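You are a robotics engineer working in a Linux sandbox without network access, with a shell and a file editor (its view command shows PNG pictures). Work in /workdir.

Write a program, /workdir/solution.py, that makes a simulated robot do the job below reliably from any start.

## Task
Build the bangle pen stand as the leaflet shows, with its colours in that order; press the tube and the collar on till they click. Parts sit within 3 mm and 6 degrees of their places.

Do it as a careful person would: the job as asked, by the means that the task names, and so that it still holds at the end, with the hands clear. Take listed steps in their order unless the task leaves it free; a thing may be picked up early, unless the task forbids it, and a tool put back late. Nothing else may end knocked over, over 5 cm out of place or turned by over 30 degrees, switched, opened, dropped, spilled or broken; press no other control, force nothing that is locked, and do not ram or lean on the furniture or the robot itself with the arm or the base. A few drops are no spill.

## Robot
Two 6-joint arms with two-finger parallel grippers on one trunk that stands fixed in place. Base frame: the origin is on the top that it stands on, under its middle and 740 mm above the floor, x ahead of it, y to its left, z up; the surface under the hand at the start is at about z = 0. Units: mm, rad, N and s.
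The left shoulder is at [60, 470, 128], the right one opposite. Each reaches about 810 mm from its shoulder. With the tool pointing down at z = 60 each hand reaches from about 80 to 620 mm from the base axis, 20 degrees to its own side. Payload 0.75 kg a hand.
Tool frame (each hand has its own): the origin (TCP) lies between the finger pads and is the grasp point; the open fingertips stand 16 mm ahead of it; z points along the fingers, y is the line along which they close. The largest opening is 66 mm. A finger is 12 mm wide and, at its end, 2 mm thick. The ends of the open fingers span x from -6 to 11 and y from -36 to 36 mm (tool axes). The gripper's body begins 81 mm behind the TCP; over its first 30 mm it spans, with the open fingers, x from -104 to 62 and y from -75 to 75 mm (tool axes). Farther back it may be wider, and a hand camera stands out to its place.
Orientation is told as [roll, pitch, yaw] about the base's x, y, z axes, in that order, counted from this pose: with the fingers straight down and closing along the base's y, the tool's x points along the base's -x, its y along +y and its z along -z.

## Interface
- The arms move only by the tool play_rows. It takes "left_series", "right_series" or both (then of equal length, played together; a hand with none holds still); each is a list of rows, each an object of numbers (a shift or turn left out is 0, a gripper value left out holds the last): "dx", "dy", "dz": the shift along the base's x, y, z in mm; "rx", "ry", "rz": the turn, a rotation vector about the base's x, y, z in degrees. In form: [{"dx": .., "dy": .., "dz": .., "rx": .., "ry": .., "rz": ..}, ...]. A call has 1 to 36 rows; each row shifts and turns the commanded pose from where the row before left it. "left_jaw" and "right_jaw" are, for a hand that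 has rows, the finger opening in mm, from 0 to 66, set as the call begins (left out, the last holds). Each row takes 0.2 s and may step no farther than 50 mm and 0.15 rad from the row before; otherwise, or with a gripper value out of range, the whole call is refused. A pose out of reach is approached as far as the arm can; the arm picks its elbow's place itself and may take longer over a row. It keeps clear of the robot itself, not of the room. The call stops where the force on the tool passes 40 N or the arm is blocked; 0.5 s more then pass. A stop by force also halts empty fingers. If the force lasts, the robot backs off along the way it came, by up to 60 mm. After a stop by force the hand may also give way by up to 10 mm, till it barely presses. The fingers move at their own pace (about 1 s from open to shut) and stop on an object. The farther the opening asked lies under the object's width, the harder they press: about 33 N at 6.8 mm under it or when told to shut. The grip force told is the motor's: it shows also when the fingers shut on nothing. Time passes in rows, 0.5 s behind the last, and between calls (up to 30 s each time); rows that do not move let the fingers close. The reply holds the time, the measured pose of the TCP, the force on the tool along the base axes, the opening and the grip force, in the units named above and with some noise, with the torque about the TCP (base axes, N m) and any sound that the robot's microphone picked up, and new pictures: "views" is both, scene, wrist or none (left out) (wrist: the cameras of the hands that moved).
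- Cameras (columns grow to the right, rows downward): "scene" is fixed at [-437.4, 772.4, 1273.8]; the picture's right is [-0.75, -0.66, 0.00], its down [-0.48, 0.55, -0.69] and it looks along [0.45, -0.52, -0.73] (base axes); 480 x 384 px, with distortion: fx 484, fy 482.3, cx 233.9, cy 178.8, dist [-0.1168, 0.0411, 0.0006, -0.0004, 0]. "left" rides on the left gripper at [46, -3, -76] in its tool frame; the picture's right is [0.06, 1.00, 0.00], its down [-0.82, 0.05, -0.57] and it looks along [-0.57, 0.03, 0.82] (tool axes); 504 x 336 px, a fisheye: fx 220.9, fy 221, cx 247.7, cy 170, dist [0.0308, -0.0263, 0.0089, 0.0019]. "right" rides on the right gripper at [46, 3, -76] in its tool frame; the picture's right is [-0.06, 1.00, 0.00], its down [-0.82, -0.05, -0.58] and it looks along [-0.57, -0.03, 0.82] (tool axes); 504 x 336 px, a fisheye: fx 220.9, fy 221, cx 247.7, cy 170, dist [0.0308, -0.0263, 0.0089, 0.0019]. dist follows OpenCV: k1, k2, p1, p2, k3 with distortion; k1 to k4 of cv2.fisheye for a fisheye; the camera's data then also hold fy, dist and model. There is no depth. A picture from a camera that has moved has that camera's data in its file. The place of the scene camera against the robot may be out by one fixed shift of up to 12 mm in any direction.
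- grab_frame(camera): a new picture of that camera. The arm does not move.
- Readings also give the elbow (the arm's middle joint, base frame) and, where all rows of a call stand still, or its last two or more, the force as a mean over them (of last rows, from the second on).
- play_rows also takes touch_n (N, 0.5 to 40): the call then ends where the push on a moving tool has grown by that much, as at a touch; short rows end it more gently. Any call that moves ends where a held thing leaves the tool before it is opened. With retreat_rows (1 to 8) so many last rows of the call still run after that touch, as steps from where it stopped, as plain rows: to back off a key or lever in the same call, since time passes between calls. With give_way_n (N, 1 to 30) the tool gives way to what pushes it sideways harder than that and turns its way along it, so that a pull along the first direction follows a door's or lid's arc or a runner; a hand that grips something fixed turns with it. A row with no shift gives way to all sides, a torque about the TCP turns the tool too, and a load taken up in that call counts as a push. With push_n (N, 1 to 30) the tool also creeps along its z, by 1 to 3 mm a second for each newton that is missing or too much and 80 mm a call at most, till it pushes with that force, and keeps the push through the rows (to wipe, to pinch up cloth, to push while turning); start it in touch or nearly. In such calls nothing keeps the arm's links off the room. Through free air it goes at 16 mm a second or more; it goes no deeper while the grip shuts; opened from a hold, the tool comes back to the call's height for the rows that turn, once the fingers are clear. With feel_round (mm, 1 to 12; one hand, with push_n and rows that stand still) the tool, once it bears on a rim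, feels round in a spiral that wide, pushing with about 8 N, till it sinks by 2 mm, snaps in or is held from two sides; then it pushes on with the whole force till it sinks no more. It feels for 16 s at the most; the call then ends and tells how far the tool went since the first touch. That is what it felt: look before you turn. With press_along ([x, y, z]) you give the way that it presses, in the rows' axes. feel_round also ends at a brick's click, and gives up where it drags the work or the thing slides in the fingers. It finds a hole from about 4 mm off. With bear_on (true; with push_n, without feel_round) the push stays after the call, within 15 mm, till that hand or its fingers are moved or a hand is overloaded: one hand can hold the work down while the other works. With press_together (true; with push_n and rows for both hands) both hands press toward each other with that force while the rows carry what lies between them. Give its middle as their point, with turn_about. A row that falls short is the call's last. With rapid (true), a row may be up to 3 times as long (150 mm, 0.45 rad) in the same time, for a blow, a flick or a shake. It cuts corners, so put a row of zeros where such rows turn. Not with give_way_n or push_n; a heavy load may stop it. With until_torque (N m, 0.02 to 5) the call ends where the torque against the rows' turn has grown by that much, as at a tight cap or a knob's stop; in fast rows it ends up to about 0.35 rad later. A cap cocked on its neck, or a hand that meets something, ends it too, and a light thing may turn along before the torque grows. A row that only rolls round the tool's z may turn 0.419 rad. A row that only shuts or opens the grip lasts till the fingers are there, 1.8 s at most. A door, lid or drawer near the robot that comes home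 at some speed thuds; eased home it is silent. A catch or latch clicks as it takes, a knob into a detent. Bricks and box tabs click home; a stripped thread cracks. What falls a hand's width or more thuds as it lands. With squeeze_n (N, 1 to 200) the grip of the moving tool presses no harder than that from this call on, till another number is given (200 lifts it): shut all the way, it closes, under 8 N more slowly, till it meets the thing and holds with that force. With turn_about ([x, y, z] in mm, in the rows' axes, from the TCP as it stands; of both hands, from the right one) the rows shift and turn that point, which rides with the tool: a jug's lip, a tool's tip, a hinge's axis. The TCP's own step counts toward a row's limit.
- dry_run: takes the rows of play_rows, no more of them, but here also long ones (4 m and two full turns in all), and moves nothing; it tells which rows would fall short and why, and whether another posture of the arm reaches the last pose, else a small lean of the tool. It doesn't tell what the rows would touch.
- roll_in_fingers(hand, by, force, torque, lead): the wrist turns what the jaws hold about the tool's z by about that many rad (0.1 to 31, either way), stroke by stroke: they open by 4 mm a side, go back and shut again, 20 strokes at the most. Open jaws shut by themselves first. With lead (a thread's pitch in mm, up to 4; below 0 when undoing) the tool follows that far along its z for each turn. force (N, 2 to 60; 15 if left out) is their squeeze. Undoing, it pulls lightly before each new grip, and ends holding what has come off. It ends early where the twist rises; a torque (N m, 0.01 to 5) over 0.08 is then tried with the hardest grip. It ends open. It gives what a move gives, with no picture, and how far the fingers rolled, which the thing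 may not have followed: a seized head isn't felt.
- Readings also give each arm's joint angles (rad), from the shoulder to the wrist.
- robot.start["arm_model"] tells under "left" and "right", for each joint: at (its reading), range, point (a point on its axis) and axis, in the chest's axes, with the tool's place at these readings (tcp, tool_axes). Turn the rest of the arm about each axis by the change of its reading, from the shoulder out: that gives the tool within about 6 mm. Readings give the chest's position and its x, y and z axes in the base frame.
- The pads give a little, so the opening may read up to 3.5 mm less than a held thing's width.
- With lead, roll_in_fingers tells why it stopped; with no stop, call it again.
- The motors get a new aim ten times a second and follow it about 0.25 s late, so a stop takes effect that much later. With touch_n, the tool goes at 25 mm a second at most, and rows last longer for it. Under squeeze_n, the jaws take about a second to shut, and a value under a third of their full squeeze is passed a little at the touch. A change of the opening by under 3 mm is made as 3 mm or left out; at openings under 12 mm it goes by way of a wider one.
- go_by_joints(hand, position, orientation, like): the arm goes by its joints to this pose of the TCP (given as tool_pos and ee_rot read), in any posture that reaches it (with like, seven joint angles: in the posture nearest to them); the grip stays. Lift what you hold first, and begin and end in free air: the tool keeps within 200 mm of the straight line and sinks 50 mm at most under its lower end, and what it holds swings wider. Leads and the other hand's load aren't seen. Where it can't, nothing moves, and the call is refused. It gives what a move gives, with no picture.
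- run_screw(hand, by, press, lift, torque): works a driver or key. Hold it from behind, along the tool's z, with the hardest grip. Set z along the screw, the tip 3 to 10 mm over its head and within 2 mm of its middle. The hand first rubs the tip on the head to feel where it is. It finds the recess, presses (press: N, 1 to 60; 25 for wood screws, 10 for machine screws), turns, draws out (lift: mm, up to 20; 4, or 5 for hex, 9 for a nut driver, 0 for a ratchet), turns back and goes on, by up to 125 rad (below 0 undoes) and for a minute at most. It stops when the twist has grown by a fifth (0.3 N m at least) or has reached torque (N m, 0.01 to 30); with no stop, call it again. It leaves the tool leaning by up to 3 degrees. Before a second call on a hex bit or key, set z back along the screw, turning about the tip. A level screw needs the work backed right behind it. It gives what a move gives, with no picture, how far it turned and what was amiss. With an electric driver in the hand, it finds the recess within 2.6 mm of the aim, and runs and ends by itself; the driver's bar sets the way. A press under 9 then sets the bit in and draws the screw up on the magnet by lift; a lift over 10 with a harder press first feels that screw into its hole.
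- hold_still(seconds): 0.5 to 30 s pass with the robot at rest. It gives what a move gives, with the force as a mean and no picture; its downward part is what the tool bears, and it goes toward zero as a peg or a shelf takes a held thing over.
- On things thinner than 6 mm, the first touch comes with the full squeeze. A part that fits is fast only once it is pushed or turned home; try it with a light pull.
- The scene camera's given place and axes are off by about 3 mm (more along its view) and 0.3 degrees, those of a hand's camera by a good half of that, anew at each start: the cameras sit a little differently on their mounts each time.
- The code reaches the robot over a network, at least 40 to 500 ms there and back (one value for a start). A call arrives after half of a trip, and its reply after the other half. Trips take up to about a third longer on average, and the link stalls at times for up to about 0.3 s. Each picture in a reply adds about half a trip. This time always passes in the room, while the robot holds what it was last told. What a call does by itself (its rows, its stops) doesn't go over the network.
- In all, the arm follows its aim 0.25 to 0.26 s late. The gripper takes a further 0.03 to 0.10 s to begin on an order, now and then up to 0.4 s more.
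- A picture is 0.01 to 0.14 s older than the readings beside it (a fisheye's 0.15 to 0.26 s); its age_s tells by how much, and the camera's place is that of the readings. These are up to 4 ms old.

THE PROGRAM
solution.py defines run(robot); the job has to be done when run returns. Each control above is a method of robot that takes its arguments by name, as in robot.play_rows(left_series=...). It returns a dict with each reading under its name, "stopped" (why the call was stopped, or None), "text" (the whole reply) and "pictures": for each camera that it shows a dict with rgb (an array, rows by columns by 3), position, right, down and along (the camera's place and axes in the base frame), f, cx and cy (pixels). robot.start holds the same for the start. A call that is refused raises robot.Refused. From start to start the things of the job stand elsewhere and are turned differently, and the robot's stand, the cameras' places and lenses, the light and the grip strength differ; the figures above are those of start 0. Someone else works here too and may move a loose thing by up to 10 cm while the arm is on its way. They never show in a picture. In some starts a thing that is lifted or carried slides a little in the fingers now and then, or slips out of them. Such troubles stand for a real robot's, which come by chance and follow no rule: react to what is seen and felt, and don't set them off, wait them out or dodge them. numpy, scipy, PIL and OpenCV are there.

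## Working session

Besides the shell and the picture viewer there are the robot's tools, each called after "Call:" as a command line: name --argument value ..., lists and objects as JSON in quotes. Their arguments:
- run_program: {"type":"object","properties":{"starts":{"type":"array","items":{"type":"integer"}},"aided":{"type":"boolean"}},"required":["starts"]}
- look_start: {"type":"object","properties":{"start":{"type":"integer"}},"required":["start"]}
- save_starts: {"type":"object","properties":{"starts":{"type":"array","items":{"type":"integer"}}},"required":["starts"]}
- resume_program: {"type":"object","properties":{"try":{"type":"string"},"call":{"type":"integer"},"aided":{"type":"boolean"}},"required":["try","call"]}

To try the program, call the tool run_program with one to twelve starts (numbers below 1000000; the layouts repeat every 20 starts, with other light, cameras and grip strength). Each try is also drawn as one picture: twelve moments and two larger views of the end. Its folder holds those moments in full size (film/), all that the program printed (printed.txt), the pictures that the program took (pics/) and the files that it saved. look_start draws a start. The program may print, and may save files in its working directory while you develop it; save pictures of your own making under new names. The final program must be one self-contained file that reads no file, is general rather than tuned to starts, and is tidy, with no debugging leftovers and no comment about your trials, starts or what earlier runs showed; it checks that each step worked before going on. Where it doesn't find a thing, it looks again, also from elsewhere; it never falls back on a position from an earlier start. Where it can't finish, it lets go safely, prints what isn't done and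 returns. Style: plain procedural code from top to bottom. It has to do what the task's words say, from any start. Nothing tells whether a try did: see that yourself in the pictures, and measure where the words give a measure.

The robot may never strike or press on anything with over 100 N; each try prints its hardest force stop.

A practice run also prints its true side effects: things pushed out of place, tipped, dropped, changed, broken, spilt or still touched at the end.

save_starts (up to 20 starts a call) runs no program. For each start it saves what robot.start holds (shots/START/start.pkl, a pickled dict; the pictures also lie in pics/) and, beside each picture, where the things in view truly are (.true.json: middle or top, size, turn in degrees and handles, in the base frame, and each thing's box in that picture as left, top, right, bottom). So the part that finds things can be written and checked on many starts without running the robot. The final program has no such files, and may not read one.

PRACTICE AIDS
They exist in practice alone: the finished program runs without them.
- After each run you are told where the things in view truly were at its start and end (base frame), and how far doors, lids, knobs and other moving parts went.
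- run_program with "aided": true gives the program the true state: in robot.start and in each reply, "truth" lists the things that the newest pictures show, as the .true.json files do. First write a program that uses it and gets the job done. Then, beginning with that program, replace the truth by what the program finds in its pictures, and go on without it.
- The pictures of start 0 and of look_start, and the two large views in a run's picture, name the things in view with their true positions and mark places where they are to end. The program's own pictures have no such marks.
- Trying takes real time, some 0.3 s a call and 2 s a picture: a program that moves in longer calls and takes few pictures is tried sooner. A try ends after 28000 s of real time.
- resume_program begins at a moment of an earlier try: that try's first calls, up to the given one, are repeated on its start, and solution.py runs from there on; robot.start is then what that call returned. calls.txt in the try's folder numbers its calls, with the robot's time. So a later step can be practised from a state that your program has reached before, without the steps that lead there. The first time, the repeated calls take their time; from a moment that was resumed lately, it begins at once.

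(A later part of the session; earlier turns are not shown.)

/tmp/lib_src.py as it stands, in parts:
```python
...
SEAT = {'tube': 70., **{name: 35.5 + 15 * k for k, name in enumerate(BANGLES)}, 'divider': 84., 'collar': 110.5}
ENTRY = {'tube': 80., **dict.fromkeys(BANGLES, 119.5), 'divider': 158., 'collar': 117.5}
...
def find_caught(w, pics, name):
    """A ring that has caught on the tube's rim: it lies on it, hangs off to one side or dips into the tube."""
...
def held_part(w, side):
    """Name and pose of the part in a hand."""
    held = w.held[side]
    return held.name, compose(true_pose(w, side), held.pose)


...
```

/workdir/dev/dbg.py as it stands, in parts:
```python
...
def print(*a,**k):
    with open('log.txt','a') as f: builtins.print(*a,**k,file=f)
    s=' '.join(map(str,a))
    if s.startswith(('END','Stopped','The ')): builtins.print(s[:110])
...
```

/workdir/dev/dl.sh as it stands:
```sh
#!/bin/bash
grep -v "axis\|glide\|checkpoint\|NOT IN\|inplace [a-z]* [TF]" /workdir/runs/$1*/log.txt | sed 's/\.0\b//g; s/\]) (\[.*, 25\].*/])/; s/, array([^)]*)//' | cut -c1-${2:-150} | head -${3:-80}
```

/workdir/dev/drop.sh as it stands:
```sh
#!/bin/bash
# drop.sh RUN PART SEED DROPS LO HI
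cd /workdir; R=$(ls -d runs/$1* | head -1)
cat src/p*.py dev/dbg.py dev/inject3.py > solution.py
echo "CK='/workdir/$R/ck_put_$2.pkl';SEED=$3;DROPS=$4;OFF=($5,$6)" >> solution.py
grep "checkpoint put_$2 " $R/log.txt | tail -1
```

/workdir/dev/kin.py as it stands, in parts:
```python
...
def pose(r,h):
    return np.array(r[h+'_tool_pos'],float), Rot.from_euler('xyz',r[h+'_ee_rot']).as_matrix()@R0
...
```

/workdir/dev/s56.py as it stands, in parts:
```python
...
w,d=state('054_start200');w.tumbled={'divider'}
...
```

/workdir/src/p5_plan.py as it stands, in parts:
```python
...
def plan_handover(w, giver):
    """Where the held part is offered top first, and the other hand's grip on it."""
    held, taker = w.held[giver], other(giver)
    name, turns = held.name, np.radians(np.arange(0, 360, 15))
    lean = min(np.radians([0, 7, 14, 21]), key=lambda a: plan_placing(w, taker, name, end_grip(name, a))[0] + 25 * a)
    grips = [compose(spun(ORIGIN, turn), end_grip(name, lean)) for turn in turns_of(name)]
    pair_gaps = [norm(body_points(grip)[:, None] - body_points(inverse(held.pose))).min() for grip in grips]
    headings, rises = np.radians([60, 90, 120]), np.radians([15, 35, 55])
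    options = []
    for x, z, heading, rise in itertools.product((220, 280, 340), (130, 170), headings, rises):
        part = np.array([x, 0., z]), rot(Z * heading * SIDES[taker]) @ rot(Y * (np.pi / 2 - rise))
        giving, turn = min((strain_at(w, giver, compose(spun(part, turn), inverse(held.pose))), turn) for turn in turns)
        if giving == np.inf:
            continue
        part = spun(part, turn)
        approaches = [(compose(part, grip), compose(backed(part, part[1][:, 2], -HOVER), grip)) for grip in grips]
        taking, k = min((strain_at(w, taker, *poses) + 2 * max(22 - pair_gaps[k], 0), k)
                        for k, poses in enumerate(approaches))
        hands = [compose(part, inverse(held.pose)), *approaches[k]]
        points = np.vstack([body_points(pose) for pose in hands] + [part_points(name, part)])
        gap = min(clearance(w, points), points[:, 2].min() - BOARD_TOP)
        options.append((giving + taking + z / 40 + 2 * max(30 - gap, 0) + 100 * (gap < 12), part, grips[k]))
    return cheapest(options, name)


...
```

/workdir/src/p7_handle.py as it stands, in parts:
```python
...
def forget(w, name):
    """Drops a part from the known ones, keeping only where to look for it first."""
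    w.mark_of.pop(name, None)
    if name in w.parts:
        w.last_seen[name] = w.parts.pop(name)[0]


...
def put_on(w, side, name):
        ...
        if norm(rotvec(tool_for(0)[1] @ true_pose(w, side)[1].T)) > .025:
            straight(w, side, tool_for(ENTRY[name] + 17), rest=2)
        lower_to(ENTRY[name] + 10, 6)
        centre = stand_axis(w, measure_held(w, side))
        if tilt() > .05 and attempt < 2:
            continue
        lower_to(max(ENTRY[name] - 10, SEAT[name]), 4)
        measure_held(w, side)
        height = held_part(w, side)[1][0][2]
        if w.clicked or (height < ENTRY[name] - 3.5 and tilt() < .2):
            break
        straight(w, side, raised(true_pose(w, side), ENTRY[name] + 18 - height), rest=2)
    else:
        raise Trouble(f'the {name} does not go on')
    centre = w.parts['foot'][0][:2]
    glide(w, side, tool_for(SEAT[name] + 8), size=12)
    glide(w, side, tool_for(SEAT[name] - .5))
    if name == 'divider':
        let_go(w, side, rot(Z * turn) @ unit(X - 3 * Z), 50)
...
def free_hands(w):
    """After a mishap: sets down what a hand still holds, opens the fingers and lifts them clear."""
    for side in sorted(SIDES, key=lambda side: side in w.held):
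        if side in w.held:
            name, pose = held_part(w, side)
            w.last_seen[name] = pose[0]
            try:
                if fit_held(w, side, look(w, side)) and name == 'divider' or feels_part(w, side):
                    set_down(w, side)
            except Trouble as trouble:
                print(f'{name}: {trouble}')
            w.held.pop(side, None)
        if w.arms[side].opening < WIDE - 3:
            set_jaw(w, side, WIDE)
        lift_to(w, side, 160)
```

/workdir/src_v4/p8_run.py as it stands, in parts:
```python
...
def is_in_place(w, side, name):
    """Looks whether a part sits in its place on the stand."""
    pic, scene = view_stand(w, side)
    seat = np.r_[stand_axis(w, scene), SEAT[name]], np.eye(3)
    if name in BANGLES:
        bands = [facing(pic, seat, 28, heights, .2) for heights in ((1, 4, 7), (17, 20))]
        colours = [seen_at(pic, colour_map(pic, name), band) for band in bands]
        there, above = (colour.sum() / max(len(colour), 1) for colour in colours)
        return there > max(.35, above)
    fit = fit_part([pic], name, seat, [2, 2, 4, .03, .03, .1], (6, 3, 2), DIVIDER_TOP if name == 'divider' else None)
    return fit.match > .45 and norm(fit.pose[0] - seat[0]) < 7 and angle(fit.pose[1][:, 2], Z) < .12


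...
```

```bash
cd /workdir && python3 - <<'EOF'
import re
p='src/p8_run.py'; s=open(p).read()
s=s.replace("""        return there > max(.35, above)
""","""        caught = name in w.tumbled and find_caught(w, [scene], name)
        return there > max(.35, above) and not (caught and caught.pose[0][2] > SEAT[name] + 8)
""")
s=s.replace("""        print(f'{name}: {trouble}')
        forget(w, name)
        free_hands(w)
""","""        print(f'{name}: {trouble}')
        w.tumbled.add(name)
        forget(w, name)
        free_hands(w)
""")
open(p,'w').write(s)
p='src/p5_plan.py'; s=open(p).read()
s=s.replace("(220, 280, 340), (130, 170), headings","(220, 280, 340), (130, 170, 210), headings")
open(p,'w').write(s)
p='src/p7_handle.py'; s=open(p).read()
s=s.replace("""        height = held_part(w, side)[1][0][2]
        if w.clicked or""","""        height = held_part(w, side)[1][0][2]
        w.clicked &= height < ENTRY[name]
        if w.clicked or""")
open(p,'w').write(s)
EOF
grep -rhi "heard" runs/056*/log.txt runs/056*/calls.txt runs/056*/printed.txt 2>/dev/null | cut -c1-200 | head -20; cat dev/dbg.py | head -150
```

```text
   !![473] heard: thud
   !![723] heard: pop
   !![724] heard: snap


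# ======== dev only
import pickle,time,os,traceback
np.set_printoptions(precision=1,suppress=True,linewidth=200)
import builtins
def print(*a,**k):
    with open('log.txt','a') as f: builtins.print(*a,**k,file=f)
    s=' '.join(map(str,a))
    if s.startswith(('END','Stopped','The ')): builtins.print(s[:110])
class Spy:
    def __init__(s,robot,n=0): s.r=robot;s.n=n;s.start=robot.start;s.Refused=robot.Refused;s.log=[];s.truth={}
    def __getattr__(s,k):
        def f(**kw):
            r=getattr(s.r,k)(**kw);s.n+=1
            s.log.append((s.n,k,kw,{a:b for a,b in r.items() if a!='pictures'}))
            for t in r.get('truth') or []: s.truth[t['name']]=t
            extra=[l for l in r['text'].split('\n') if not l.startswith(('every row','left_','right_','clock','chest','left joints','right joints','truth','stops so far'))]
            if r['stopped'] or extra: print(f'   !![{s.n}]',' / '.join(extra)[:300])
            return r
        return f
def slim(p): return {k:(v.astype(np.uint8) if k=='rgb' else v) for k,v in p.items() if k not in('maps','plan','saturation','hue','free')}
def checkpoint(w,tag):
    d={k:v for k,v in vars(w).items() if k not in('robot','reply')}
    d['pics']=[{k:v for k,v in slim(p).items() if k!='rgb'} for p in w.pics];d['n']=w.robot.n
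    pickle.dump(d,open(f'ck_{tag}.pkl','wb'));print('== checkpoint',tag,'call',w.robot.n,'t',w.reply['clock'])
def restore(robot,path):
    d=pickle.load(open(path,'rb'));w=SimpleNamespace(**d);w.robot=Spy(robot,d['n']);w.reply=robot.start
    w.tried=[];w.tumbled=getattr(w,'tumbled',set())
    for a in w.arms.values():
        if not hasattr(a,'offset'): a.offset=np.zeros(6)
    return w
def dump(w):
    pickle.dump(dict(log=w.robot.log,pics=PICS,arms=w.arms,parts=w.parts,notes=NOTES),open('log.pkl','wb'))
NOTES=[];PICS=[]
def draw(pic,items,scale=2):
    im=cv2.resize(np.ascontiguousarray(pic['rgb'][:,:,::-1].astype(np.uint8)),None,fx=scale,fy=scale,interpolation=cv2.INTER_CUBIC)
    for name,pose in items:
        sh=SHAPES[name] if isinstance(name,str) else name
        P=outline(sh,compose(inverse(pose),pic['pose'])[0])[0]
        for u in pixels(pic,P@pose[1].T+pose[0]): cv2.circle(im,tuple(np.round(((u+.5)*scale-.5)*16).astype(int)),12,(0,255,0),-1,cv2.LINE_AA,4)
    return im[::-1,::-1].copy()
def show(w,tag,pic,*items): cv2.imwrite(f'v{w.robot.n:03d}_{tag}.jpg',draw(pic,items))
def fmt(pose): return f'{pose[0]} {np.degrees(rotvec(pose[1]))}'
def tilt(pose): return f'{pose[0]} ax{pose[1][:,2]*57.3}'
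def status(w,side,tag=''):
    r=w.reply;print(f'   {tag} [{w.robot.n}] tcp',true_pose(w,side)[0],'lag',(read_pose(r,side)[0]-w.arms[side].command[0]),'F',r[side+'_wrist_force'],'w',r[side+'_width'],r[side+'_grip_force'])
def truth(w,name):
    for k,t in w.robot.truth.items():
        if name in k and 'thin' not in k: return t['centre'],t['tilt'],t['yaw'],t['foot_top_z']
def wrap(fn,before=None,after=None):
    f=globals()[fn]
    def g(*a,**k):
        if before: before(*a,**k)
        try: r=f(*a,**k)
        except Trouble as e:
            if not getattr(e,'told',0): print('   XX',fn,e);e.told=1
            raise
        if after: after(r,*a,**k)
        return r
    globals()[fn]=g
LAST={}
def _fit(r,pics,name,*a,**k):
    if name not in LAST or r.match>LAST[name].match: LAST[name]=r
wrap('fit_part',after=_fit)
wrap('hand_over',lambda w,s:print('  handover',s))
def _held(r,w,side):
    n,P=held_part(w,side);f=LAST.get(n);foot=np.r_[w.parts['foot'][0][:2],0]
    print(f'  [{w.robot.n}] held',side[0],n,tilt(w.held[side].pose),'m%.2f v%.2f'%(f.match,f.view),'| rel',tilt((P[0]-foot,P[1])),'w',w.arms[side].opening,truth(w,n) or '')
    NOTES.append(('held',w.robot.n,len(w.pics)-1,n,w.held[side].pose,P,truth(w,n),truth(w,'foot')))
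    show(w,'held_'+n,w.pics[-1],(n,P),('foot',w.parts['foot']))
wrap('measure_held',lambda w,s:LAST.clear(),_held)
def _refit(r,w,pic,name):
    if TARGET[0]==name:
        print(f'  [{w.robot.n}] refit',name,r and (tilt(r.pose),r.pose[0]-w.parts[name][0],round(float(r.match),2),round(float(r.view),2)),truth(w,name) or '')
        show(w,'see_'+name,pic,(name,r.pose if r else w.parts[name]))
wrap('refit',after=_refit)
TARGET=[None]
def _pick(w,name): TARGET[0]=name;checkpoint(w,name)
wrap('add_part',_pick)
wrap('put_on',lambda w,s,n:checkpoint(w,'put_'+n))
wrap('press_home',lambda w,n:checkpoint(w,'press_'+n))
wrap('reach_for',lambda w,s,n,p,g,way:print('  reach',s,n,'lean %.0f'%np.degrees(angle(g[1][:,2],-Z))))
wrap('close_on',None,lambda r,w,s,n,*p:status(w,s,'closed'))
wrap('glide',None,lambda r,w,s,p,point=16*Z,**k:print(f'   [{w.robot.n}] glide {r:.1f}',miss(w,s,p,point)))
wrap('press',None,lambda r,w,s,p,F,**k:status(w,s,f'press {F}'))
wrap('stand_axis',None,lambda r,w,s:print('   axis',r-w.parts['foot'][0][:2]))
def _note(w,name,pose):
    if name in w.parts and len(w.pics)>16 and norm(w.parts[name][0]-pose[0])>4: print('   MOVED',name,w.parts[name][0],pose[0],truth(w,name) or '')
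wrap('note_part',_note)
wrap('search',lambda w,n,p:print('  SEARCH',n,p),lambda r,w,n,p:print('  SEARCH found',w.robot.n,tilt(w.parts[n]),truth(w,n) or ''))
def _inplace(r,w,side,name):
    f=LAST.get(name);foot=np.r_[w.parts['foot'][0][:2],0];pic=w.pics[-1]
    if name in BANGLES:
        out='%.2f'%seen_at(pic, colour_map(pic, name), facing(pic, over_foot(w,SEAT[name]), 28, (1, 4, 7), .2)).mean()
        print(f'  [{w.robot.n}] inplace',name,r,out,truth(w,name) or '',truth(w,'foot') or '');show(w,'check_'+name,pic,(name,over_foot(w,SEAT[name])))
    else:
        print(f'  [{w.robot.n}] inplace',name,r,fmt((f.pose[0]-foot,f.pose[1])),'m%.2f v%.2f'%(f.match,f.view),truth(w,name) or '',truth(w,'foot') or '');show(w,'check_'+name,pic,(name,f.pose))
    if not r: print('NOT IN PLACE',name,w.robot.n)
wrap('is_in_place',None,_inplace)
wrap('stand_axis',lambda w,s:[LAST.pop(k) for k in list(LAST) if k not in [h.name for h in w.held.values()]])
wrap('observe',None,lambda r,w,s:PICS.append(dict(slim(r[0]),n=w.robot.n)))
W=[]
wrap('survey',lambda w:(W.append(w),setattr(w,'robot',Spy(w.robot))),lambda r,w:(PICS.extend(map(slim,w.pics)),print({n:p[0] for n,p in w.parts.items()})))
_run=run
def run(robot):
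    try: _run(robot)
    finally: dump(W[0]);print('END calls',W[0].robot.n,'t',W[0].reply['clock'],'built',len(W[0].built),'MB',__import__('resource').getrusage(0).ru_maxrss//1024,'cpu',int(time.process_time()))
```

```bash
cd /workdir && ls runs | tail -22 && dev/drop.sh 048_start176 pink 11 4 8 22
```

```text
047_start186
047_start188
047_start195
047_start196
048_start173
048_start176
048_start186
048_start200
049_start232
049_start233
049_start234
049_start235
049_start236
049_start237
050_start200
051_start200
052_start200
053_start173
054_start200
055_start176
056_start176
057_start176
== checkpoint put_pink call 278 t 574.0
```

Call:
resume_program --try "048_start176" --call 278 --aided true

```text
start 176: the program ran to its end; ended at 950 s after 135 calls; force stops 0; side effects: none; picture: runs/058_start176/film.png
truly, at the start (base frame, mm): red silk bangle middle [253.0, 210.0, 20.0], turned -90.0 degrees; yellow silk bangle middle [110.0, -51.0, 8.0], turned 93.0 degrees; green silk bangle middle [272.0, -155.0, 20.0], turned 1.0 degrees; blue silk bangle middle [155.0, 238.0, 20.0], turned 19.0 degrees; pink silk bangle middle [189.0, -212.0, 20.0], turned 71.0 degrees; card divider middle [351.0, -85.0, 58.0], turned -93.0 degrees; card tube middle [401.0, -3.0, 37.0], turned 176.0 degrees; pearl collar middle [411.0, -229.0, 18.0], turned 28.0 degrees; purple silk bangle middle [363.0, 190.0, 20.0], turned -90.0 degrees; round foot middle [253.0, -10.0, 25.0], turned -90.0 degrees; cream work board middle [293.0, -10.0, 10.0], turned -90.0 degrees; pen stand leaflet middle [576.0, -9.0, 133.0], turned -90.0 degrees
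truly, at the end (base frame, mm): red silk bangle middle [252.0, -9.0, 36.0], turned -108.0 degrees; yellow silk bangle middle [253.0, -7.0, 51.0], turned 43.0 degrees; green silk bangle middle [253.0, -9.0, 66.0], turned 13.0 degrees; blue silk bangle middle [253.0, -7.0, 81.0], turned 19.0 degrees; pink silk bangle middle [252.0, -9.0, 96.0], turned -113.0 degrees; card divider middle [315.0, -250.0, 58.0], turned -120.0 degrees; card tube middle [253.0, -8.0, 70.0], turned -48.0 degrees; pearl collar middle [411.0, -229.0, 18.0], turned 28.0 degrees; round foot middle [253.0, -8.0, 25.0], turned -88.0 degrees; cream work board middle [293.0, -10.0, 10.0], turned -90.0 degrees; purple silk bangle middle [363.0, 190.0, 20.0], turned -90.0 degrees; pen stand leaflet middle [576.0, -9.0, 133.0], turned -90.0 degrees; thin bangle middle [306.0, 670.0, 18.0], turned -90.0 degrees; thin bangle middle [208.0, 670.0, 18.0], turned -90.0 degrees; bangle rest middle [208.0, 670.0, 8.0], turned -90.0 degrees
END calls 413 t 950.0
```

```bash
cd /workdir && dev/dl.sh 058 150 90
```

```text
   XX DROP 0 15 46 call 290 inplace False ([346, 10, 20], 180, 106, [12, 27])
  reach right pink lean 0
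  [294] refit pink ('[342.8   7.2  19. ] ax[ 0.  -0.2 57.3]', 0.86, 0.99) ([346, 10, 20], 180, 106, [12, 27])
  [296] refit pink ('[342.4   7.2  19. ] ax[ 0.1 -0.2 57.3]', 0.86, 0.99) ([346, 10, 20], 180, 106, [12, 27])
   closed [300] tcp [342.4   7.6  32.1] lag [ -0.4  -4.6 -26. ] F [-0.4, -0.3, 0.1] w 57 15.9
  [302] held r pink [ 0.5  0.4 11.9] ax[  0.2  -0.3 -57.3] m0.96 v0.84 | rel [93.3 20.8 71. ] ax[ 0.3  0.1 57.3] w 57 ([346, 11, 71], 180, 106, [63, 7
   XX TAKEN 302 ([346, 11, 71], 180, 106, [63, 79])
   XX DROP 1 10 10 call 314 inplace False ([334, -22, 20], 0, 22, [12, 27])
  SEARCH pink [265.  -11.2 145.8]
  SEARCH found 317 [331.  -24.1  18.3] ax[-0.  -0.1 57.3] ([334, -22, 20], 0, 22, [12, 27])
  reach right pink lean 14
  [320] refit pink ('[330.2 -24.8  19.4] ax[ 0.  -0.3 57.3]', 0.84, 0.99) ([334, -22, 20], 0, 22, [12, 27])
  [322] refit pink ('[330.3 -24.9  19.4] ax[ 0.3 -0.2 57.3]', 0.84, 0.99) ([334, -22, 20], 0, 22, [12, 27])
   closed [327] tcp [333.  -27.1  30. ] lag [  1.3  -3.  -11. ] F [1, -0.6, 5.8] w 57.3 15.5
  [329] held r pink [ 0.  -0.4 10.6] ax[-13.2   0.5 -55.8] m0.65 v0.81 | rel [ 83.  -12.   73.5] ax[-0.5 -1.9 57.3] w 57.3 ([335, -20, 73], 1, 22, [65
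   XX TAKEN 329 ([335, -20, 73], 1, 22, [65, 81])
   XX DROP 2 10 25 call 341 inplace False ([345, 21, 20], 180, -57, [12, 27])
  SEARCH pink [259.8  -8.5 149.8]
  SEARCH found 344 [342.2  18.9  19.5] ax[ 0.  -0.1 57.3] ([345, 21, 20], 180, -57, [12, 27])
  reach left pink lean 0
  [348] refit pink ('[342.   19.   18.8] ax[-0.2 -0.1 57.3]', 0.83, 0.99) ([345, 21, 20], 180, -57, [12, 27])
  [350] refit pink ('[342.   18.9  19.2] ax[-0.2 -0.1 57.3]', 0.78, 0.99) ([345, 21, 20], 180, -57, [12, 27])
   closed [354] tcp [342.3  18.9  31.2] lag [-2.7  3.2 -9.3] F [3, -5.6, 6.1] w 57.3 12.2
  [356] held l pink [ 0.9  2.2 11.2] ax[  0.1   0.3 -57.3] m0.88 v0.84 | rel [93.1 33.1 72.3] ax[-0.   0.2 57.3] w 57.3 ([346, 23, 72], 180, -57, [64,
   XX TAKEN 356 ([346, 23, 72], 180, -57, [64, 80])
   XX DROP 3 13 224 call 369 inplace False ([251, -143, 20], 180, -123, [12, 27])
  SEARCH pink [236.8 -19.  142.6]
   MOVED purple [360.8 187.5  19.5] [362.  192.2  15.9] ([363, 190, 20], 0, -90, [12, 27])
  SEARCH found 377 [ 246.5 -144.5   17.9] ax[ 0.1 -0.2 57.3] ([251, -143, 20], 180, -123, [12, 27])
  reach right pink lean 0
  [380] refit pink ('[ 246.5 -144.4   19.1] ax[ 0.  -0.3 57.3]', 0.87, 0.99) ([251, -143, 20], 180, -123, [12, 27])
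  [382] refit pink ('[ 246.6 -144.1   19.5] ax[-0.1 -0.2 57.3]', 0.9, 0.99) ([251, -143, 20], 180, -123, [12, 27])
   closed [387] tcp [ 246.3 -144.5   32.2] lag [-1.  -1.2 -6.3] F [-0.2, 0.2, 5.4] w 57.9 15.8
  [389] held r pink [-0.2  0.1 12.2] ax[ -0.2  -0.2 -57.3] m0.86 v0.88 | rel [  -1.1 -129.7   72.4] ax[-0.1 -0.8 57.3] w 57.9 ([252, -140, 72], 179, -
   XX TAKEN 389 ([252, -140, 72], 179, -123, [64, 80])
  [391] held r pink [ 0.2  0.3 11.9] ax[ -0.9  -0.3 -57.3] m0.86 v0.87 | rel [ -1.    0.4 140.8] ax[ 0.3  0.5 57.3] w 57.9 ([251, -9, 140], 180, -113,
  [394] held r pink [-0.1  0.  12.1] ax[ -0.7  -0.4 -57.3] m0.89 v0.88 | rel [ -0.4   1.7 128.4] ax[ 0.5  0.8 57.3] w 57.9 ([252, -8, 128], 179, -113,
  [400] held r pink [ 0.2 -0.1 11.3] ax[ -1.5   0.2 -57.3] m0.57 v0.87 | rel [ -1.    1.7 110.8] ax[ 0.3  1.6 57.3] w 57.9 ([251, -8, 109], 179, -113,
   XX FINAL True ([252, -9, 96], 180, -113, [88, 103])
END calls 413 t 950
```

```bash
cd /workdir && cat src/p*.py > solution.py && rm -rf src_v5 && cp -r src src_v5 && awk 'length>120' solution.py | head; python3 -m pyflakes solution.py 2>&1 | head; python3 -c "import ast;ast.parse(open('solution.py').read())" && grep -n "open(\|pickle\|truth" solution.py; wc solution.py
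```

```text
python3.13: No module named pyflakes
 1715 11051 81079 solution.py
```

Call:
run_program --starts '[300,301,302,303,304,305]'

```text
start 300: the program ran to its end; ended at 701 s after 365 calls; force stops 0; side effects: none; picture: runs/059_start300/film.png
truly, at the start (base frame, mm): red silk bangle middle [323.0, 157.0, 20.0], turned -19.0 degrees; yellow silk bangle middle [174.0, -173.0, 14.0], turned -24.0 degrees; green silk bangle middle [438.0, -20.0, 20.0], turned 14.0 degrees; blue silk bangle middle [177.0, 63.0, 14.0], turned 64.0 degrees; pink silk bangle middle [280.0, -223.0, 20.0], turned -168.0 degrees; card divider middle [433.0, 65.0, 58.0], turned -107.0 degrees; card tube middle [424.0, 165.0, 37.0], turned 155.0 degrees; pearl collar middle [447.0, -120.0, 18.0], turned 36.0 degrees; round foot middle [303.0, 40.0, 25.0], turned -90.0 degrees; purple silk bangle middle [413.0, 240.0, 20.0], turned -90.0 degrees; cream work board middle [343.0, 40.0, 10.0], turned -90.0 degrees; pen stand leaflet middle [621.0, 24.0, 133.0], turned -86.0 degrees
truly, at the end (base frame, mm): red silk bangle middle [304.0, 42.0, 36.0], turned -17.0 degrees; yellow silk bangle middle [304.0, 42.0, 51.0], turned -41.0 degrees; green silk bangle middle [304.0, 41.0, 66.0], turned 35.0 degrees; blue silk bangle middle [304.0, 42.0, 81.0], turned 89.0 degrees; pink silk bangle middle [304.0, 41.0, 96.0], turned -146.0 degrees; card divider middle [303.0, 42.0, 84.0], turned 180.0 degrees; card tube middle [303.0, 41.0, 70.0], turned 5.0 degrees; pearl collar middle [303.0, 41.0, 110.0], turned 65.0 degrees; purple silk bangle middle [413.0, 240.0, 20.0], turned -90.0 degrees; round foot middle [303.0, 41.0, 25.0], turned -89.0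 degrees; cream work board middle [343.0, 40.0, 10.0], turned -90.0 degrees
The pen stand is built.

start 301: the program ran to its end; ended at 755 s after 378 calls; force stops 0; side effects: none; picture: runs/059_start301/film.png
truly, at the start (base frame, mm): red silk bangle middle [203.0, 260.0, 20.0], turned -90.0 degrees; yellow silk bangle middle [71.0, -105.0, 8.0], turned -178.0 degrees; green silk bangle middle [307.0, -31.0, 20.0], turned -178.0 degrees; blue silk bangle middle [93.0, 134.0, 16.0], turned 162.0 degrees; pink silk bangle middle [99.0, -222.0, 16.0], turned -87.0 degrees; card divider middle [245.0, 156.0, 58.0], turned -101.0 degrees; card tube middle [356.0, 111.0, 37.0], turned 91.0 degrees; pearl collar middle [345.0, -175.0, 18.0], turned -105.0 degrees; purple silk bangle middle [313.0, 240.0, 20.0], turned -90.0 degrees; pen stand leaflet middle [529.0, 29.0, 133.0], turned -92.0 degrees; cream work board middle [243.0, 40.0, 10.0], turned -90.0 degrees; round foot middle [203.0, 40.0, 25.0], turned -90.0 degrees
truly, at the end (base frame, mm): red silk bangle middle [203.0, 43.0, 36.0], turned -120.0 degrees; yellow silk bangle middle [203.0, 43.0, 51.0], turned -163.0 degrees; green silk bangle middle [204.0, 42.0, 66.0], turned -157.0 degrees; blue silk bangle middle [204.0, 41.0, 81.0], turned 174.0 degrees; pink silk bangle middle [204.0, 41.0, 96.0], turned 151.0 degrees; card divider middle [204.0, 42.0, 84.0], turned -178.0 degrees; card tube middle [204.0, 42.0, 70.0], turned 81.0 degrees; pearl collar middle [204.0, 42.0, 110.0], turned -74.0 degrees; purple silk bangle middle [313.0, 240.0, 20.0], turned -90.0 degrees; round foot middle [204.0, 42.0, 25.0], turned -90.0 degrees; cream work board middle [243.0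, 40.0, 10.0], turned -90.0 degrees; thin bangle middle [256.0, 720.0, 18.0], turned -90.0 degrees; pen stand leaflet middle [529.0, 29.0, 133.0], turned -92.0 degrees; bangle rest middle [158.0, 720.0, 8.0], turned -90.0 degrees
divider: the fingers have missed the divider
The pen stand is built.

start 302: the program ran to its end; ended at 744 s after 364 calls; force stops 0; side effects: none; picture: runs/059_start302/film.png
truly, at the start (base frame, mm): red silk bangle middle [303.0, 260.0, 20.0], turned -90.0 degrees; yellow silk bangle middle [174.0, -63.0, 8.0], turned -102.0 degrees; green silk bangle middle [333.0, -53.0, 20.0], turned -89.0 degrees; blue silk bangle middle [184.0, 223.0, 15.0], turned -54.0 degrees; pink silk bangle middle [223.0, -250.0, 15.0], turned -45.0 degrees; card divider middle [408.0, 10.0, 58.0], turned -97.0 degrees; card tube middle [460.0, 120.0, 37.0], turned -162.0 degrees; pearl collar middle [330.0, -155.0, 18.0], turned 13.0 degrees; round foot middle [303.0, 40.0, 25.0], turned -90.0 degrees; purple silk bangle middle [413.0, 240.0, 20.0], turned -90.0 degrees; cream work board middle [343.0, 40.0, 10.0], turned -90.0 degrees; pen stand leaflet middle [614.0, 4.0, 133.0], turned -89.0 degrees
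truly, at the end (base frame, mm): red silk bangle middle [304.0, 40.0, 36.0], turned -110.0 degrees; yellow silk bangle middle [304.0, 40.0, 51.0], turned -132.0 degrees; green silk bangle middle [304.0, 40.0, 66.0], turned -89.0 degrees; blue silk bangle middle [304.0, 39.0, 81.0], turned -27.0 degrees; pink silk bangle middle [303.0, 40.0, 96.0], turned 111.0 degrees; card divider middle [304.0, 40.0, 84.0], turned -88.0 degrees; card tube middle [304.0, 40.0, 70.0], turned 168.0 degrees; pearl collar middle [304.0, 40.0, 110.0], turned 32.0 degrees; purple silk bangle middle [413.0, 240.0, 20.0], turned -90.0 degrees; round foot middle [304.0, 40.0, 25.0], turned -90.0 degrees; cream work board middle [343.0, 40.0, 10.0], turned -90.0 degrees; thin bangle middle [258.0, 720.0, 18.0], turned -90.0 degrees; bangle rest middle [258.0, 720.0, 8.0], turned -90.0 degrees; thin bangle middle [160.0, 720.0, 18.0], turned -90.0 degrees
The pen stand is built.

start 303: the program ran to its end; ended at 698 s after 358 calls; force stops 0; side effects: none; picture: runs/059_start303/film.png
truly, at the start (base frame, mm): red silk bangle middle [303.0, 160.0, 20.0], turned -90.0 degrees; yellow silk bangle middle [170.0, -228.0, 8.0], turned 139.0 degrees; green silk bangle middle [353.0, -205.0, 20.0], turned -90.0 degrees; blue silk bangle middle [218.0, 84.0, 20.0], turned 16.0 degrees; pink silk bangle middle [175.0, -28.0, 14.0], turned -40.0 degrees; card divider middle [444.0, -39.0, 58.0], turned -100.0 degrees; card tube middle [373.0, 37.0, 37.0], turned 170.0 degrees; pearl collar middle [463.0, -237.0, 18.0], turned 116.0 degrees; round foot middle [303.0, -60.0, 25.0], turned -90.0 degrees; cream work board middle [343.0, -60.0, 10.0], turned -90.0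 degrees; purple silk bangle middle [413.0, 140.0, 20.0], turned -90.0 degrees; pen stand leaflet middle [620.0, -163.0, 133.0], turned -92.0 degrees
truly, at the end (base frame, mm): red silk bangle middle [302.0, -61.0, 36.0], turned -100.0 degrees; yellow silk bangle middle [303.0, -61.0, 51.0], turned 169.0 degrees; green silk bangle middle [304.0, -59.0, 66.0], turned -75.0 degrees; blue silk bangle middle [304.0, -59.0, 81.0], turned 5.0 degrees; pink silk bangle middle [304.0, -59.0, 96.0], turned -63.0 degrees; card divider middle [304.0, -60.0, 84.0], turned -89.0 degrees; card tube middle [303.0, -60.0, 70.0], turned 58.0 degrees; pearl collar middle [303.0, -60.0, 110.0], turned 26.0 degrees; purple silk bangle middle [413.0, 140.0, 20.0], turned -90.0 degrees; thin bangle middle [258.0, 620.0, 18.0], turned -90.0 degrees; thin bangle middle [356.0, 620.0, 18.0], turned -90.0 degrees; bangle rest middle [258.0, 620.0, 8.0], turned -90.0 degrees; round foot middle [303.0, -60.0, 25.0], turned -90.0 degrees; thin bangle middle [160.0, 620.0, 18.0], turned -90.0 degrees; cream work board middle [343.0, -60.0, 10.0], turned -90.0 degrees; pen stand leaflet middle [620.0, -163.0, 133.0], turned -92.0 degrees
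The pen stand is built.

start 304: the program ran to its end; ended at 681 s after 372 calls; force stops 0; side effects: none; picture: runs/059_start304/film.png
truly, at the start (base frame, mm): red silk bangle middle [313.0, 126.0, 20.0], turned 4.0 degrees; yellow silk bangle middle [90.0, 80.0, 16.0], turned 171.0 degrees; green silk bangle middle [277.0, -62.0, 20.0], turned -154.0 degrees; blue silk bangle middle [116.0, -81.0, 20.0], turned 24.0 degrees; pink silk bangle middle [123.0, -244.0, 16.0], turned -70.0 degrees; card divider middle [376.0, -86.0, 58.0], turned 179.0 degrees; card tube middle [214.0, 182.0, 37.0], turned -118.0 degrees; pearl collar middle [232.0, -183.0, 18.0], turned -164.0 degrees; purple silk bangle middle [313.0, 240.0, 20.0], turned -90.0 degrees; round foot middle [203.0, 40.0, 25.0], turned -90.0 degrees; cream work board middle [243.0, 40.0, 10.0], turned -90.0 degrees; pen stand leaflet middle [523.0, 20.0, 133.0], turned -87.0 degrees
truly, at the end (base frame, mm): red silk bangle middle [203.0, 41.0, 36.0], turned -13.0 degrees; yellow silk bangle middle [204.0, 42.0, 51.0], turned 63.0 degrees; green silk bangle middle [202.0, 42.0, 66.0], turned -94.0 degrees; blue silk bangle middle [202.0, 41.0, 81.0], turned 27.0 degrees; pink silk bangle middle [203.0, 42.0, 96.0], turned 25.0 degrees; card divider middle [202.0, 42.0, 84.0], turned 179.0 degrees; card tube middle [203.0, 42.0, 70.0], turned 154.0 degrees; pearl collar middle [203.0, 42.0, 110.0], turned -144.0 degrees; purple silk bangle middle [313.0, 240.0, 20.0], turned -90.0 degrees; round foot middle [203.0, 42.0, 25.0], turned -89.0 degrees; cream work board middle [243.0, 40.0, 10.0], turned -90.0 degrees; pen stand leaflet middle [523.0, 20.0, 133.0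], turned -87.0 degrees
The pen stand is built.

start 305: the program ran to its end; ended at 692 s after 347 calls; force stops 0; side effects: none; picture: runs/059_start305/film.png
truly, at the start (base frame, mm): red silk bangle middle [252.0, 158.0, 20.0], turned -15.0 degrees; yellow silk bangle middle [131.0, -29.0, 14.0], turned 29.0 degrees; green silk bangle middle [275.0, -136.0, 20.0], turned -109.0 degrees; blue silk bangle middle [154.0, 136.0, 20.0], turned 10.0 degrees; pink silk bangle middle [125.0, -172.0, 14.0], turned -100.0 degrees; card divider middle [430.0, 161.0, 58.0], turned 177.0 degrees; card tube middle [414.0, -12.0, 37.0], turned -160.0 degrees; pearl collar middle [403.0, -179.0, 18.0], turned 35.0 degrees; round foot middle [253.0, -10.0, 25.0], turned -90.0 degrees; cream work board middle [293.0, -10.0, 10.0], turned -90.0 degrees; purple silk bangle middle [363.0, 190.0, 20.0], turned -90.0 degrees; pen stand leaflet middle [573.0, -105.0, 133.0], turned -89.0 degrees
truly, at the end (base frame, mm): red silk bangle middle [254.0, -11.0, 36.0], turned -23.0 degrees; yellow silk bangle middle [254.0, -12.0, 51.0], turned 66.0 degrees; green silk bangle middle [253.0, -12.0, 66.0], turned -99.0 degrees; blue silk bangle middle [253.0, -11.0, 81.0], turned 11.0 degrees; pink silk bangle middle [254.0, -11.0, 96.0], turned -127.0 degrees; card divider middle [254.0, -12.0, 84.0], turned 87.0 degrees; card tube middle [253.0, -11.0, 70.0], turned -117.0 degrees; pearl collar middle [253.0, -11.0, 110.0], turned 55.0 degrees; purple silk bangle middle [363.0, 190.0, 20.0], turned -90.0 degrees; thin bangle middle [306.0, 670.0, 18.0], turned -90.0 degrees; thin bangle middle [208.0, 670.0, 18.0], turned -90.0 degrees; bangle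 rest middle [208.0, 670.0, 8.0], turned -90.0 degrees; pen stand leaflet middle [573.0, -105.0, 133.0], turned -89.0 degrees; round foot middle [253.0, -11.0, 25.0], turned -89.0 degrees; cream work board middle [293.0, -10.0, 10.0], turned -90.0 degrees
The pen stand is built.
```

View /workdir/runs/059_start301/film.png

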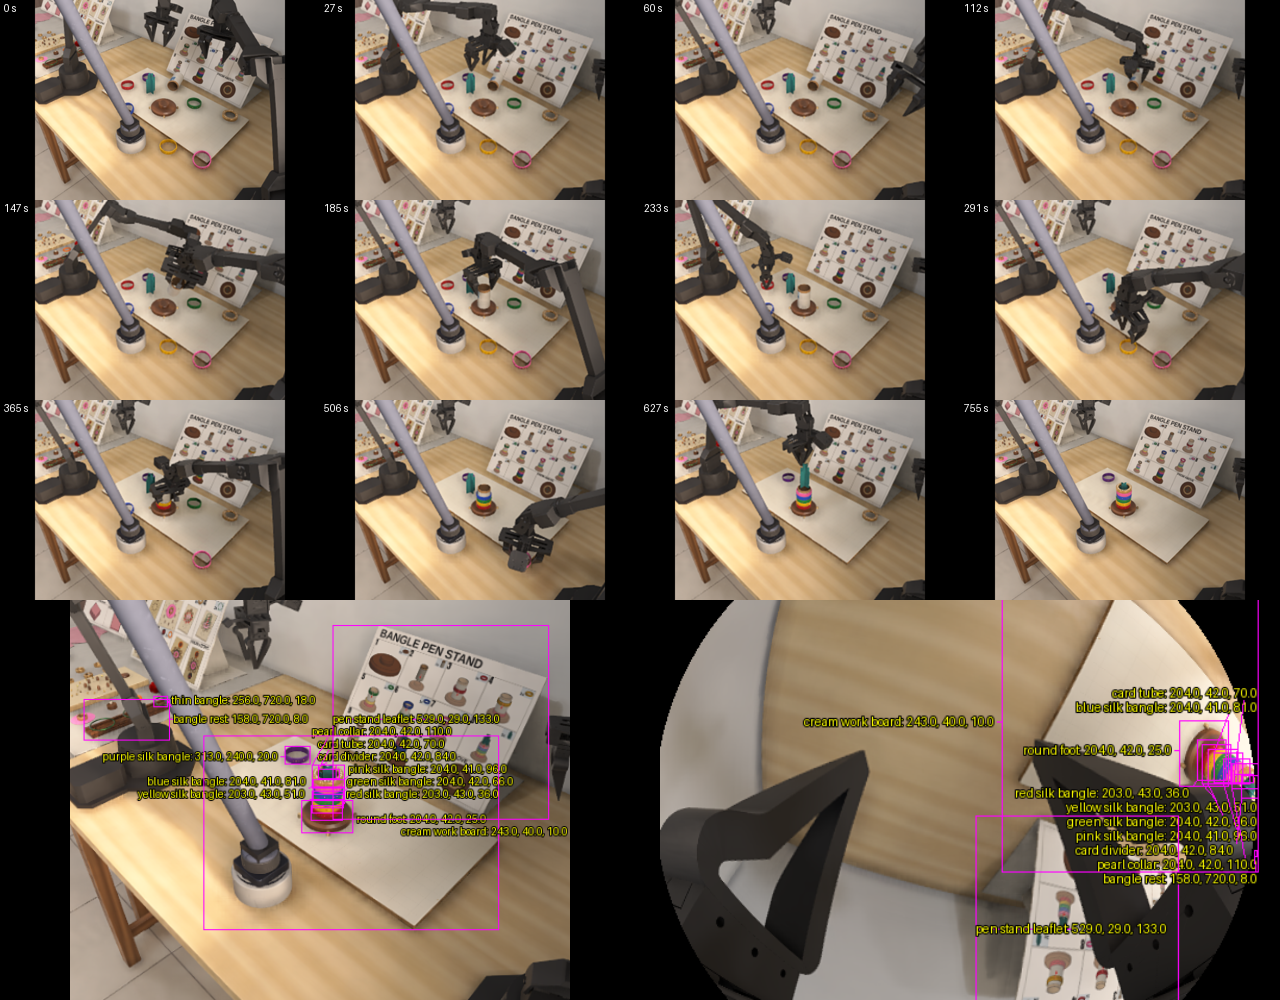

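Call:
run_program --starts '[306,307,308,309,310,311]'

```text
start 306: the program ran to its end; ended at 683 s after 376 calls; force stops 0; side effects: none; picture: runs/060_start306/film.png
truly, at the start (base frame, mm): red silk bangle middle [423.0, 139.0, 20.0], turned 129.0 degrees; yellow silk bangle middle [231.0, 161.0, 20.0], turned -13.0 degrees; green silk bangle middle [353.0, -105.0, 20.0], turned -90.0 degrees; blue silk bangle middle [173.0, -151.0, 13.0], turned -25.0 degrees; pink silk bangle middle [194.0, 26.0, 17.0], turned -38.0 degrees; card divider middle [447.0, -68.0, 58.0], turned 87.0 degrees; card tube middle [468.0, 30.0, 37.0], turned 150.0 degrees; pearl collar middle [461.0, -154.0, 18.0], turned 104.0 degrees; round foot middle [303.0, 40.0, 25.0], turned -90.0 degrees; cream work board middle [343.0, 40.0, 10.0], turned -90.0 degrees; purple silk bangle middle [413.0, 240.0, 20.0], turned -90.0 degrees; pen stand leaflet middle [630.0, 43.0, 133.0], turned -89.0 degrees
truly, at the end (base frame, mm): red silk bangle middle [304.0, 42.0, 36.0], turned 110.0 degrees; yellow silk bangle middle [304.0, 42.0, 51.0], turned -23.0 degrees; green silk bangle middle [305.0, 42.0, 66.0], turned -80.0 degrees; blue silk bangle middle [305.0, 41.0, 81.0], turned -46.0 degrees; pink silk bangle middle [303.0, 40.0, 96.0], turned -7.0 degrees; card divider middle [304.0, 41.0, 84.0], turned 91.0 degrees; card tube middle [304.0, 41.0, 70.0], turned 149.0 degrees; pearl collar middle [304.0, 41.0, 110.0], turned 124.0 degrees; purple silk bangle middle [413.0, 240.0, 20.0], turned -90.0 degrees; round foot middle [304.0, 41.0, 25.0], turned -89.0 degrees; cream work board middle [343.0, 40.0, 10.0], turned -90.0 degrees; thin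 bangle middle [258.0, 720.0, 18.0], turned -90.0 degrees; thin bangle middle [356.0, 720.0, 18.0], turned -90.0 degrees; bangle rest middle [258.0, 720.0, 8.0], turned -90.0 degrees; thin bangle middle [160.0, 720.0, 18.0], turned -90.0 degrees
The pen stand is built.

start 307: the program ran to its end; ended at 649 s after 356 calls; force stops 0; side effects: none; picture: runs/060_start307/film.png
truly, at the start (base frame, mm): red silk bangle middle [323.0, 149.0, 20.0], turned -14.0 degrees; yellow silk bangle middle [230.0, -181.0, 20.0], turned -172.0 degrees; green silk bangle middle [467.0, -191.0, 20.0], turned -74.0 degrees; blue silk bangle middle [208.0, 63.0, 20.0], turned -132.0 degrees; pink silk bangle middle [211.0, -295.0, 20.0], turned -28.0 degrees; card divider middle [403.0, -94.0, 58.0], turned 2.0 degrees; card tube middle [420.0, 7.0, 37.0], turned -172.0 degrees; pearl collar middle [456.0, -284.0, 18.0], turned 97.0 degrees; purple silk bangle middle [413.0, 140.0, 20.0], turned -90.0 degrees; round foot middle [303.0, -60.0, 25.0], turned -90.0 degrees; cream work board middle [343.0, -60.0, 10.0], turned -90.0 degrees; pen stand leaflet middle [614.0, -142.0, 133.0], turned -90.0 degrees
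truly, at the end (base frame, mm): red silk bangle middle [303.0, -59.0, 36.0], turned -35.0 degrees; yellow silk bangle middle [304.0, -60.0, 51.0], turned 167.0 degrees; green silk bangle middle [304.0, -60.0, 66.0], turned -175.0 degrees; blue silk bangle middle [304.0, -59.0, 81.0], turned -141.0 degrees; pink silk bangle middle [304.0, -60.0, 96.0], turned -18.0 degrees; card divider middle [303.0, -61.0, 84.0], turned -2.0 degrees; card tube middle [304.0, -60.0, 70.0], turned -44.0 degrees; pearl collar middle [304.0, -60.0, 110.0], turned 25.0 degrees; purple silk bangle middle [413.0, 140.0, 20.0], turned -90.0 degrees; bangle rest middle [258.0, 620.0, 8.0], turned -90.0 degrees; round foot middle [304.0, -60.0, 25.0], turned -90.0 degrees; cream work board middle [343.0, -60.0, 10.0], turned -90.0 degrees; pen stand leaflet middle [614.0, -142.0, 133.0], turned -90.0 degrees
The pen stand is built.

start 308: the program ran to its end; ended at 701 s after 368 calls; force stops 0; side effects: none; picture: runs/060_start308/film.png
truly, at the start (base frame, mm): red silk bangle middle [285.0, 227.0, 20.0], turned -171.0 degrees; yellow silk bangle middle [117.0, -67.0, 8.0], turned -80.0 degrees; green silk bangle middle [288.0, -69.0, 20.0], turned -6.0 degrees; blue silk bangle middle [136.0, 24.0, 15.0], turned -116.0 degrees; pink silk bangle middle [153.0, -232.0, 15.0], turned -178.0 degrees; card divider middle [373.0, 53.0, 58.0], turned -145.0 degrees; card tube middle [327.0, 137.0, 37.0], turned 141.0 degrees; pearl collar middle [268.0, -173.0, 18.0], turned 144.0 degrees; purple silk bangle middle [363.0, 240.0, 20.0], turned -90.0 degrees; round foot middle [253.0, 40.0, 25.0], turned -90.0 degrees; cream work board middle [293.0,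 40.0, 10.0], turned -90.0 degrees; pen stand leaflet middle [564.0, 67.0, 133.0], turned -92.0 degrees
truly, at the end (base frame, mm): red silk bangle middle [253.0, 42.0, 36.0], turned 160.0 degrees; yellow silk bangle middle [252.0, 42.0, 51.0], turned -110.0 degrees; green silk bangle middle [253.0, 42.0, 66.0], turned -136.0 degrees; blue silk bangle middle [252.0, 41.0, 81.0], turned -151.0 degrees; pink silk bangle middle [253.0, 42.0, 96.0], turned -50.0 degrees; card divider middle [253.0, 42.0, 84.0], turned 178.0 degrees; card tube middle [252.0, 41.0, 70.0], turned 91.0 degrees; pearl collar middle [252.0, 41.0, 110.0], turned 155.0 degrees; purple silk bangle middle [363.0, 240.0, 20.0], turned -90.0 degrees; round foot middle [252.0, 41.0, 25.0], turned -90.0 degrees; cream work board middle [293.0, 40.0, 10.0], turned -90.0 degrees; pen stand leaflet middle [564.0, 67.0, 133.0], turned -92.0 degrees
The pen stand is built.

start 309: the program ran to its end; ended at 745 s after 390 calls; force stops 0; side effects: none; picture: runs/060_start309/film.png
truly, at the start (base frame, mm): red silk bangle middle [260.0, 226.0, 20.0], turned 93.0 degrees; yellow silk bangle middle [140.0, -23.0, 16.0], turned -118.0 degrees; green silk bangle middle [250.0, -70.0, 20.0], turned 105.0 degrees; blue silk bangle middle [164.0, 304.0, 17.0], turned 123.0 degrees; pink silk bangle middle [208.0, -246.0, 18.0], turned 39.0 degrees; card divider middle [279.0, 135.0, 58.0], turned 103.0 degrees; card tube middle [388.0, 113.0, 37.0], turned 166.0 degrees; pearl collar middle [404.0, -10.0, 18.0], turned 178.0 degrees; purple silk bangle middle [363.0, 240.0, 20.0], turned -90.0 degrees; round foot middle [253.0, 40.0, 25.0], turned -90.0 degrees; cream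 work board middle [293.0, 40.0, 10.0], turned -90.0 degrees; pen stand leaflet middle [572.0, 81.0, 133.0], turned -88.0 degrees
truly, at the end (base frame, mm): red silk bangle middle [253.0, 40.0, 36.0], turned -35.0 degrees; yellow silk bangle middle [252.0, 41.0, 51.0], turned -128.0 degrees; green silk bangle middle [252.0, 41.0, 66.0], turned 126.0 degrees; blue silk bangle middle [253.0, 41.0, 81.0], turned 139.0 degrees; pink silk bangle middle [253.0, 42.0, 96.0], turned -13.0 degrees; card divider middle [253.0, 42.0, 84.0], turned 90.0 degrees; card tube middle [253.0, 41.0, 70.0], turned 60.0 degrees; pearl collar middle [253.0, 41.0, 110.0], turned -165.0 degrees; purple silk bangle middle [363.0, 240.0, 20.0], turned -90.0 degrees; round foot middle [253.0, 41.0, 25.0], turned -90.0 degrees; cream work board middle [293.0, 40.0, 10.0], turned -90.0 degrees; pen stand leaflet middle [572.0, 81.0, 133.0], turned -88.0 degrees
The pen stand is built.

start 310: the program ran to its end; ended at 734 s after 420 calls; force stops 0; side effects: none; picture: runs/060_start310/film.png
truly, at the start (base frame, mm): red silk bangle middle [319.0, 163.0, 20.0], turned -153.0 degrees; yellow silk bangle middle [198.0, -253.0, 18.0], turned -119.0 degrees; green silk bangle middle [353.0, -205.0, 20.0], turned -90.0 degrees; blue silk bangle middle [187.0, 82.0, 15.0], turned 132.0 degrees; pink silk bangle middle [283.0, -280.0, 20.0], turned -90.0 degrees; card divider middle [400.0, -106.0, 58.0], turned 62.0 degrees; card tube middle [388.0, 61.0, 37.0], turned -157.0 degrees; pearl collar middle [432.0, -219.0, 18.0], turned 169.0 degrees; purple silk bangle middle [413.0, 140.0, 20.0], turned -90.0 degrees; round foot middle [303.0, -60.0, 25.0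], turned -90.0 degrees; cream work board middle [343.0, -60.0, 10.0], turned -90.0 degrees; pen stand leaflet middle [616.0, -85.0, 133.0], turned -91.0 degrees
truly, at the end (base frame, mm): red silk bangle middle [303.0, -60.0, 36.0], turned -171.0 degrees; yellow silk bangle middle [303.0, -59.0, 51.0], turned -144.0 degrees; green silk bangle middle [303.0, -59.0, 66.0], turned -60.0 degrees; blue silk bangle middle [303.0, -59.0, 81.0], turned 105.0 degrees; pink silk bangle middle [302.0, -60.0, 96.0], turned -80.0 degrees; card divider middle [303.0, -59.0, 84.0], turned 91.0 degrees; card tube middle [303.0, -60.0, 70.0], turned 61.0 degrees; pearl collar middle [303.0, -60.0, 110.0], turned 149.0 degrees; purple silk bangle middle [413.0, 140.0, 20.0], turned -90.0 degrees; thin bangle middle [258.0, 620.0, 18.0], turned -90.0 degrees; thin bangle middle [356.0, 620.0, 18.0], turned -90.0 degrees; bangle rest middle [258.0, 620.0, 8.0], turned -90.0 degrees; thin bangle middle [160.0, 620.0, 18.0], turned -90.0 degrees; round foot middle [303.0, -60.0, 25.0], turned -91.0 degrees; cream work board middle [343.0, -60.0, 10.0], turned -90.0 degrees; hanging ring middle [308.0, 725.0, 4.0], turned -90.0 degrees
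The pen stand is built.

start 311: the program ran to its end; ended at 699 s after 347 calls; force stops 0; side effects: none; picture: runs/060_start311/film.png
truly, at the start (base frame, mm): red silk bangle middle [331.0, 153.0, 20.0], turned 94.0 degrees; yellow silk bangle middle [174.0, -202.0, 14.0], turned 159.0 degrees; green silk bangle middle [353.0, -155.0, 20.0], turned -90.0 degrees; blue silk bangle middle [196.0, 183.0, 17.0], turned 36.0 degrees; pink silk bangle middle [268.0, -189.0, 20.0], turned -77.0 degrees; card divider middle [418.0, -24.0, 58.0], turned -33.0 degrees; card tube middle [471.0, 60.0, 37.0], turned -24.0 degrees; pearl collar middle [439.0, -195.0, 18.0], turned -73.0 degrees; round foot middle [303.0, -10.0, 25.0], turned -90.0 degrees; purple silk bangle middle [413.0, 190.0, 20.0], turned -90.0 degrees; cream work board middle [343.0, -10.0, 10.0], turned -90.0 degrees; pen stand leaflet middle [622.0, -27.0, 133.0], turned -89.0 degrees
truly, at the end (base frame, mm): red silk bangle middle [304.0, -11.0, 36.0], turned 72.0 degrees; yellow silk bangle middle [304.0, -10.0, 51.0], turned 127.0 degrees; green silk bangle middle [304.0, -10.0, 66.0], turned -70.0 degrees; blue silk bangle middle [303.0, -11.0, 81.0], turned 65.0 degrees; pink silk bangle middle [303.0, -12.0, 96.0], turned -67.0 degrees; card divider middle [303.0, -10.0, 84.0], turned -1.0 degrees; card tube middle [303.0, -11.0, 70.0], turned -98.0 degrees; pearl collar middle [303.0, -11.0, 110.0], turned -43.0 degrees; purple silk bangle middle [413.0, 190.0, 20.0], turned -90.0 degrees; thin bangle middle [258.0, 670.0, 18.0], turned -90.0 degrees; thin bangle middle [356.0, 670.0, 18.0], turned -90.0 degrees; bangle rest middle [258.0, 670.0,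 8.0], turned -90.0 degrees; thin bangle middle [160.0, 670.0, 18.0], turned -90.0 degrees; round foot middle [303.0, -11.0, 25.0], turned -91.0 degrees; cream work board middle [343.0, -10.0, 10.0], turned -90.0 degrees
The pen stand is built.
```

```bash
cd /workdir && cat runs/059_start301/printed.txt | head; grep -n "squeeze" runs/059_start301/calls.txt | cut -c1-260; ls runs/059_start301/pics | tail -40 | tr '\n' ' '
```

```text
divider: the fingers have missed the divider
The pen stand is built.
308_right.json 308_right.png 312_left.json 312_left.png 314_left.json 314_left.png 325_left.json 325_left.png 328_right.json 328_right.png 333_left.json 333_left.png 335_left.json 335_left.png 343_left.json 343_left.png 345_left.json 345_left.png 348_left.json 348_left.png 356_left.json 356_left.png 372_left.json 372_left.png 376_right.json 376_right.png 378_right.json 378_right.png 385_right.json 385_right.png 387_right.json 387_right.png 393_right.json 393_right.png 398_right.json 398_right.png 403_right.json 403_right.png 406_left.json 406_left.png 
```

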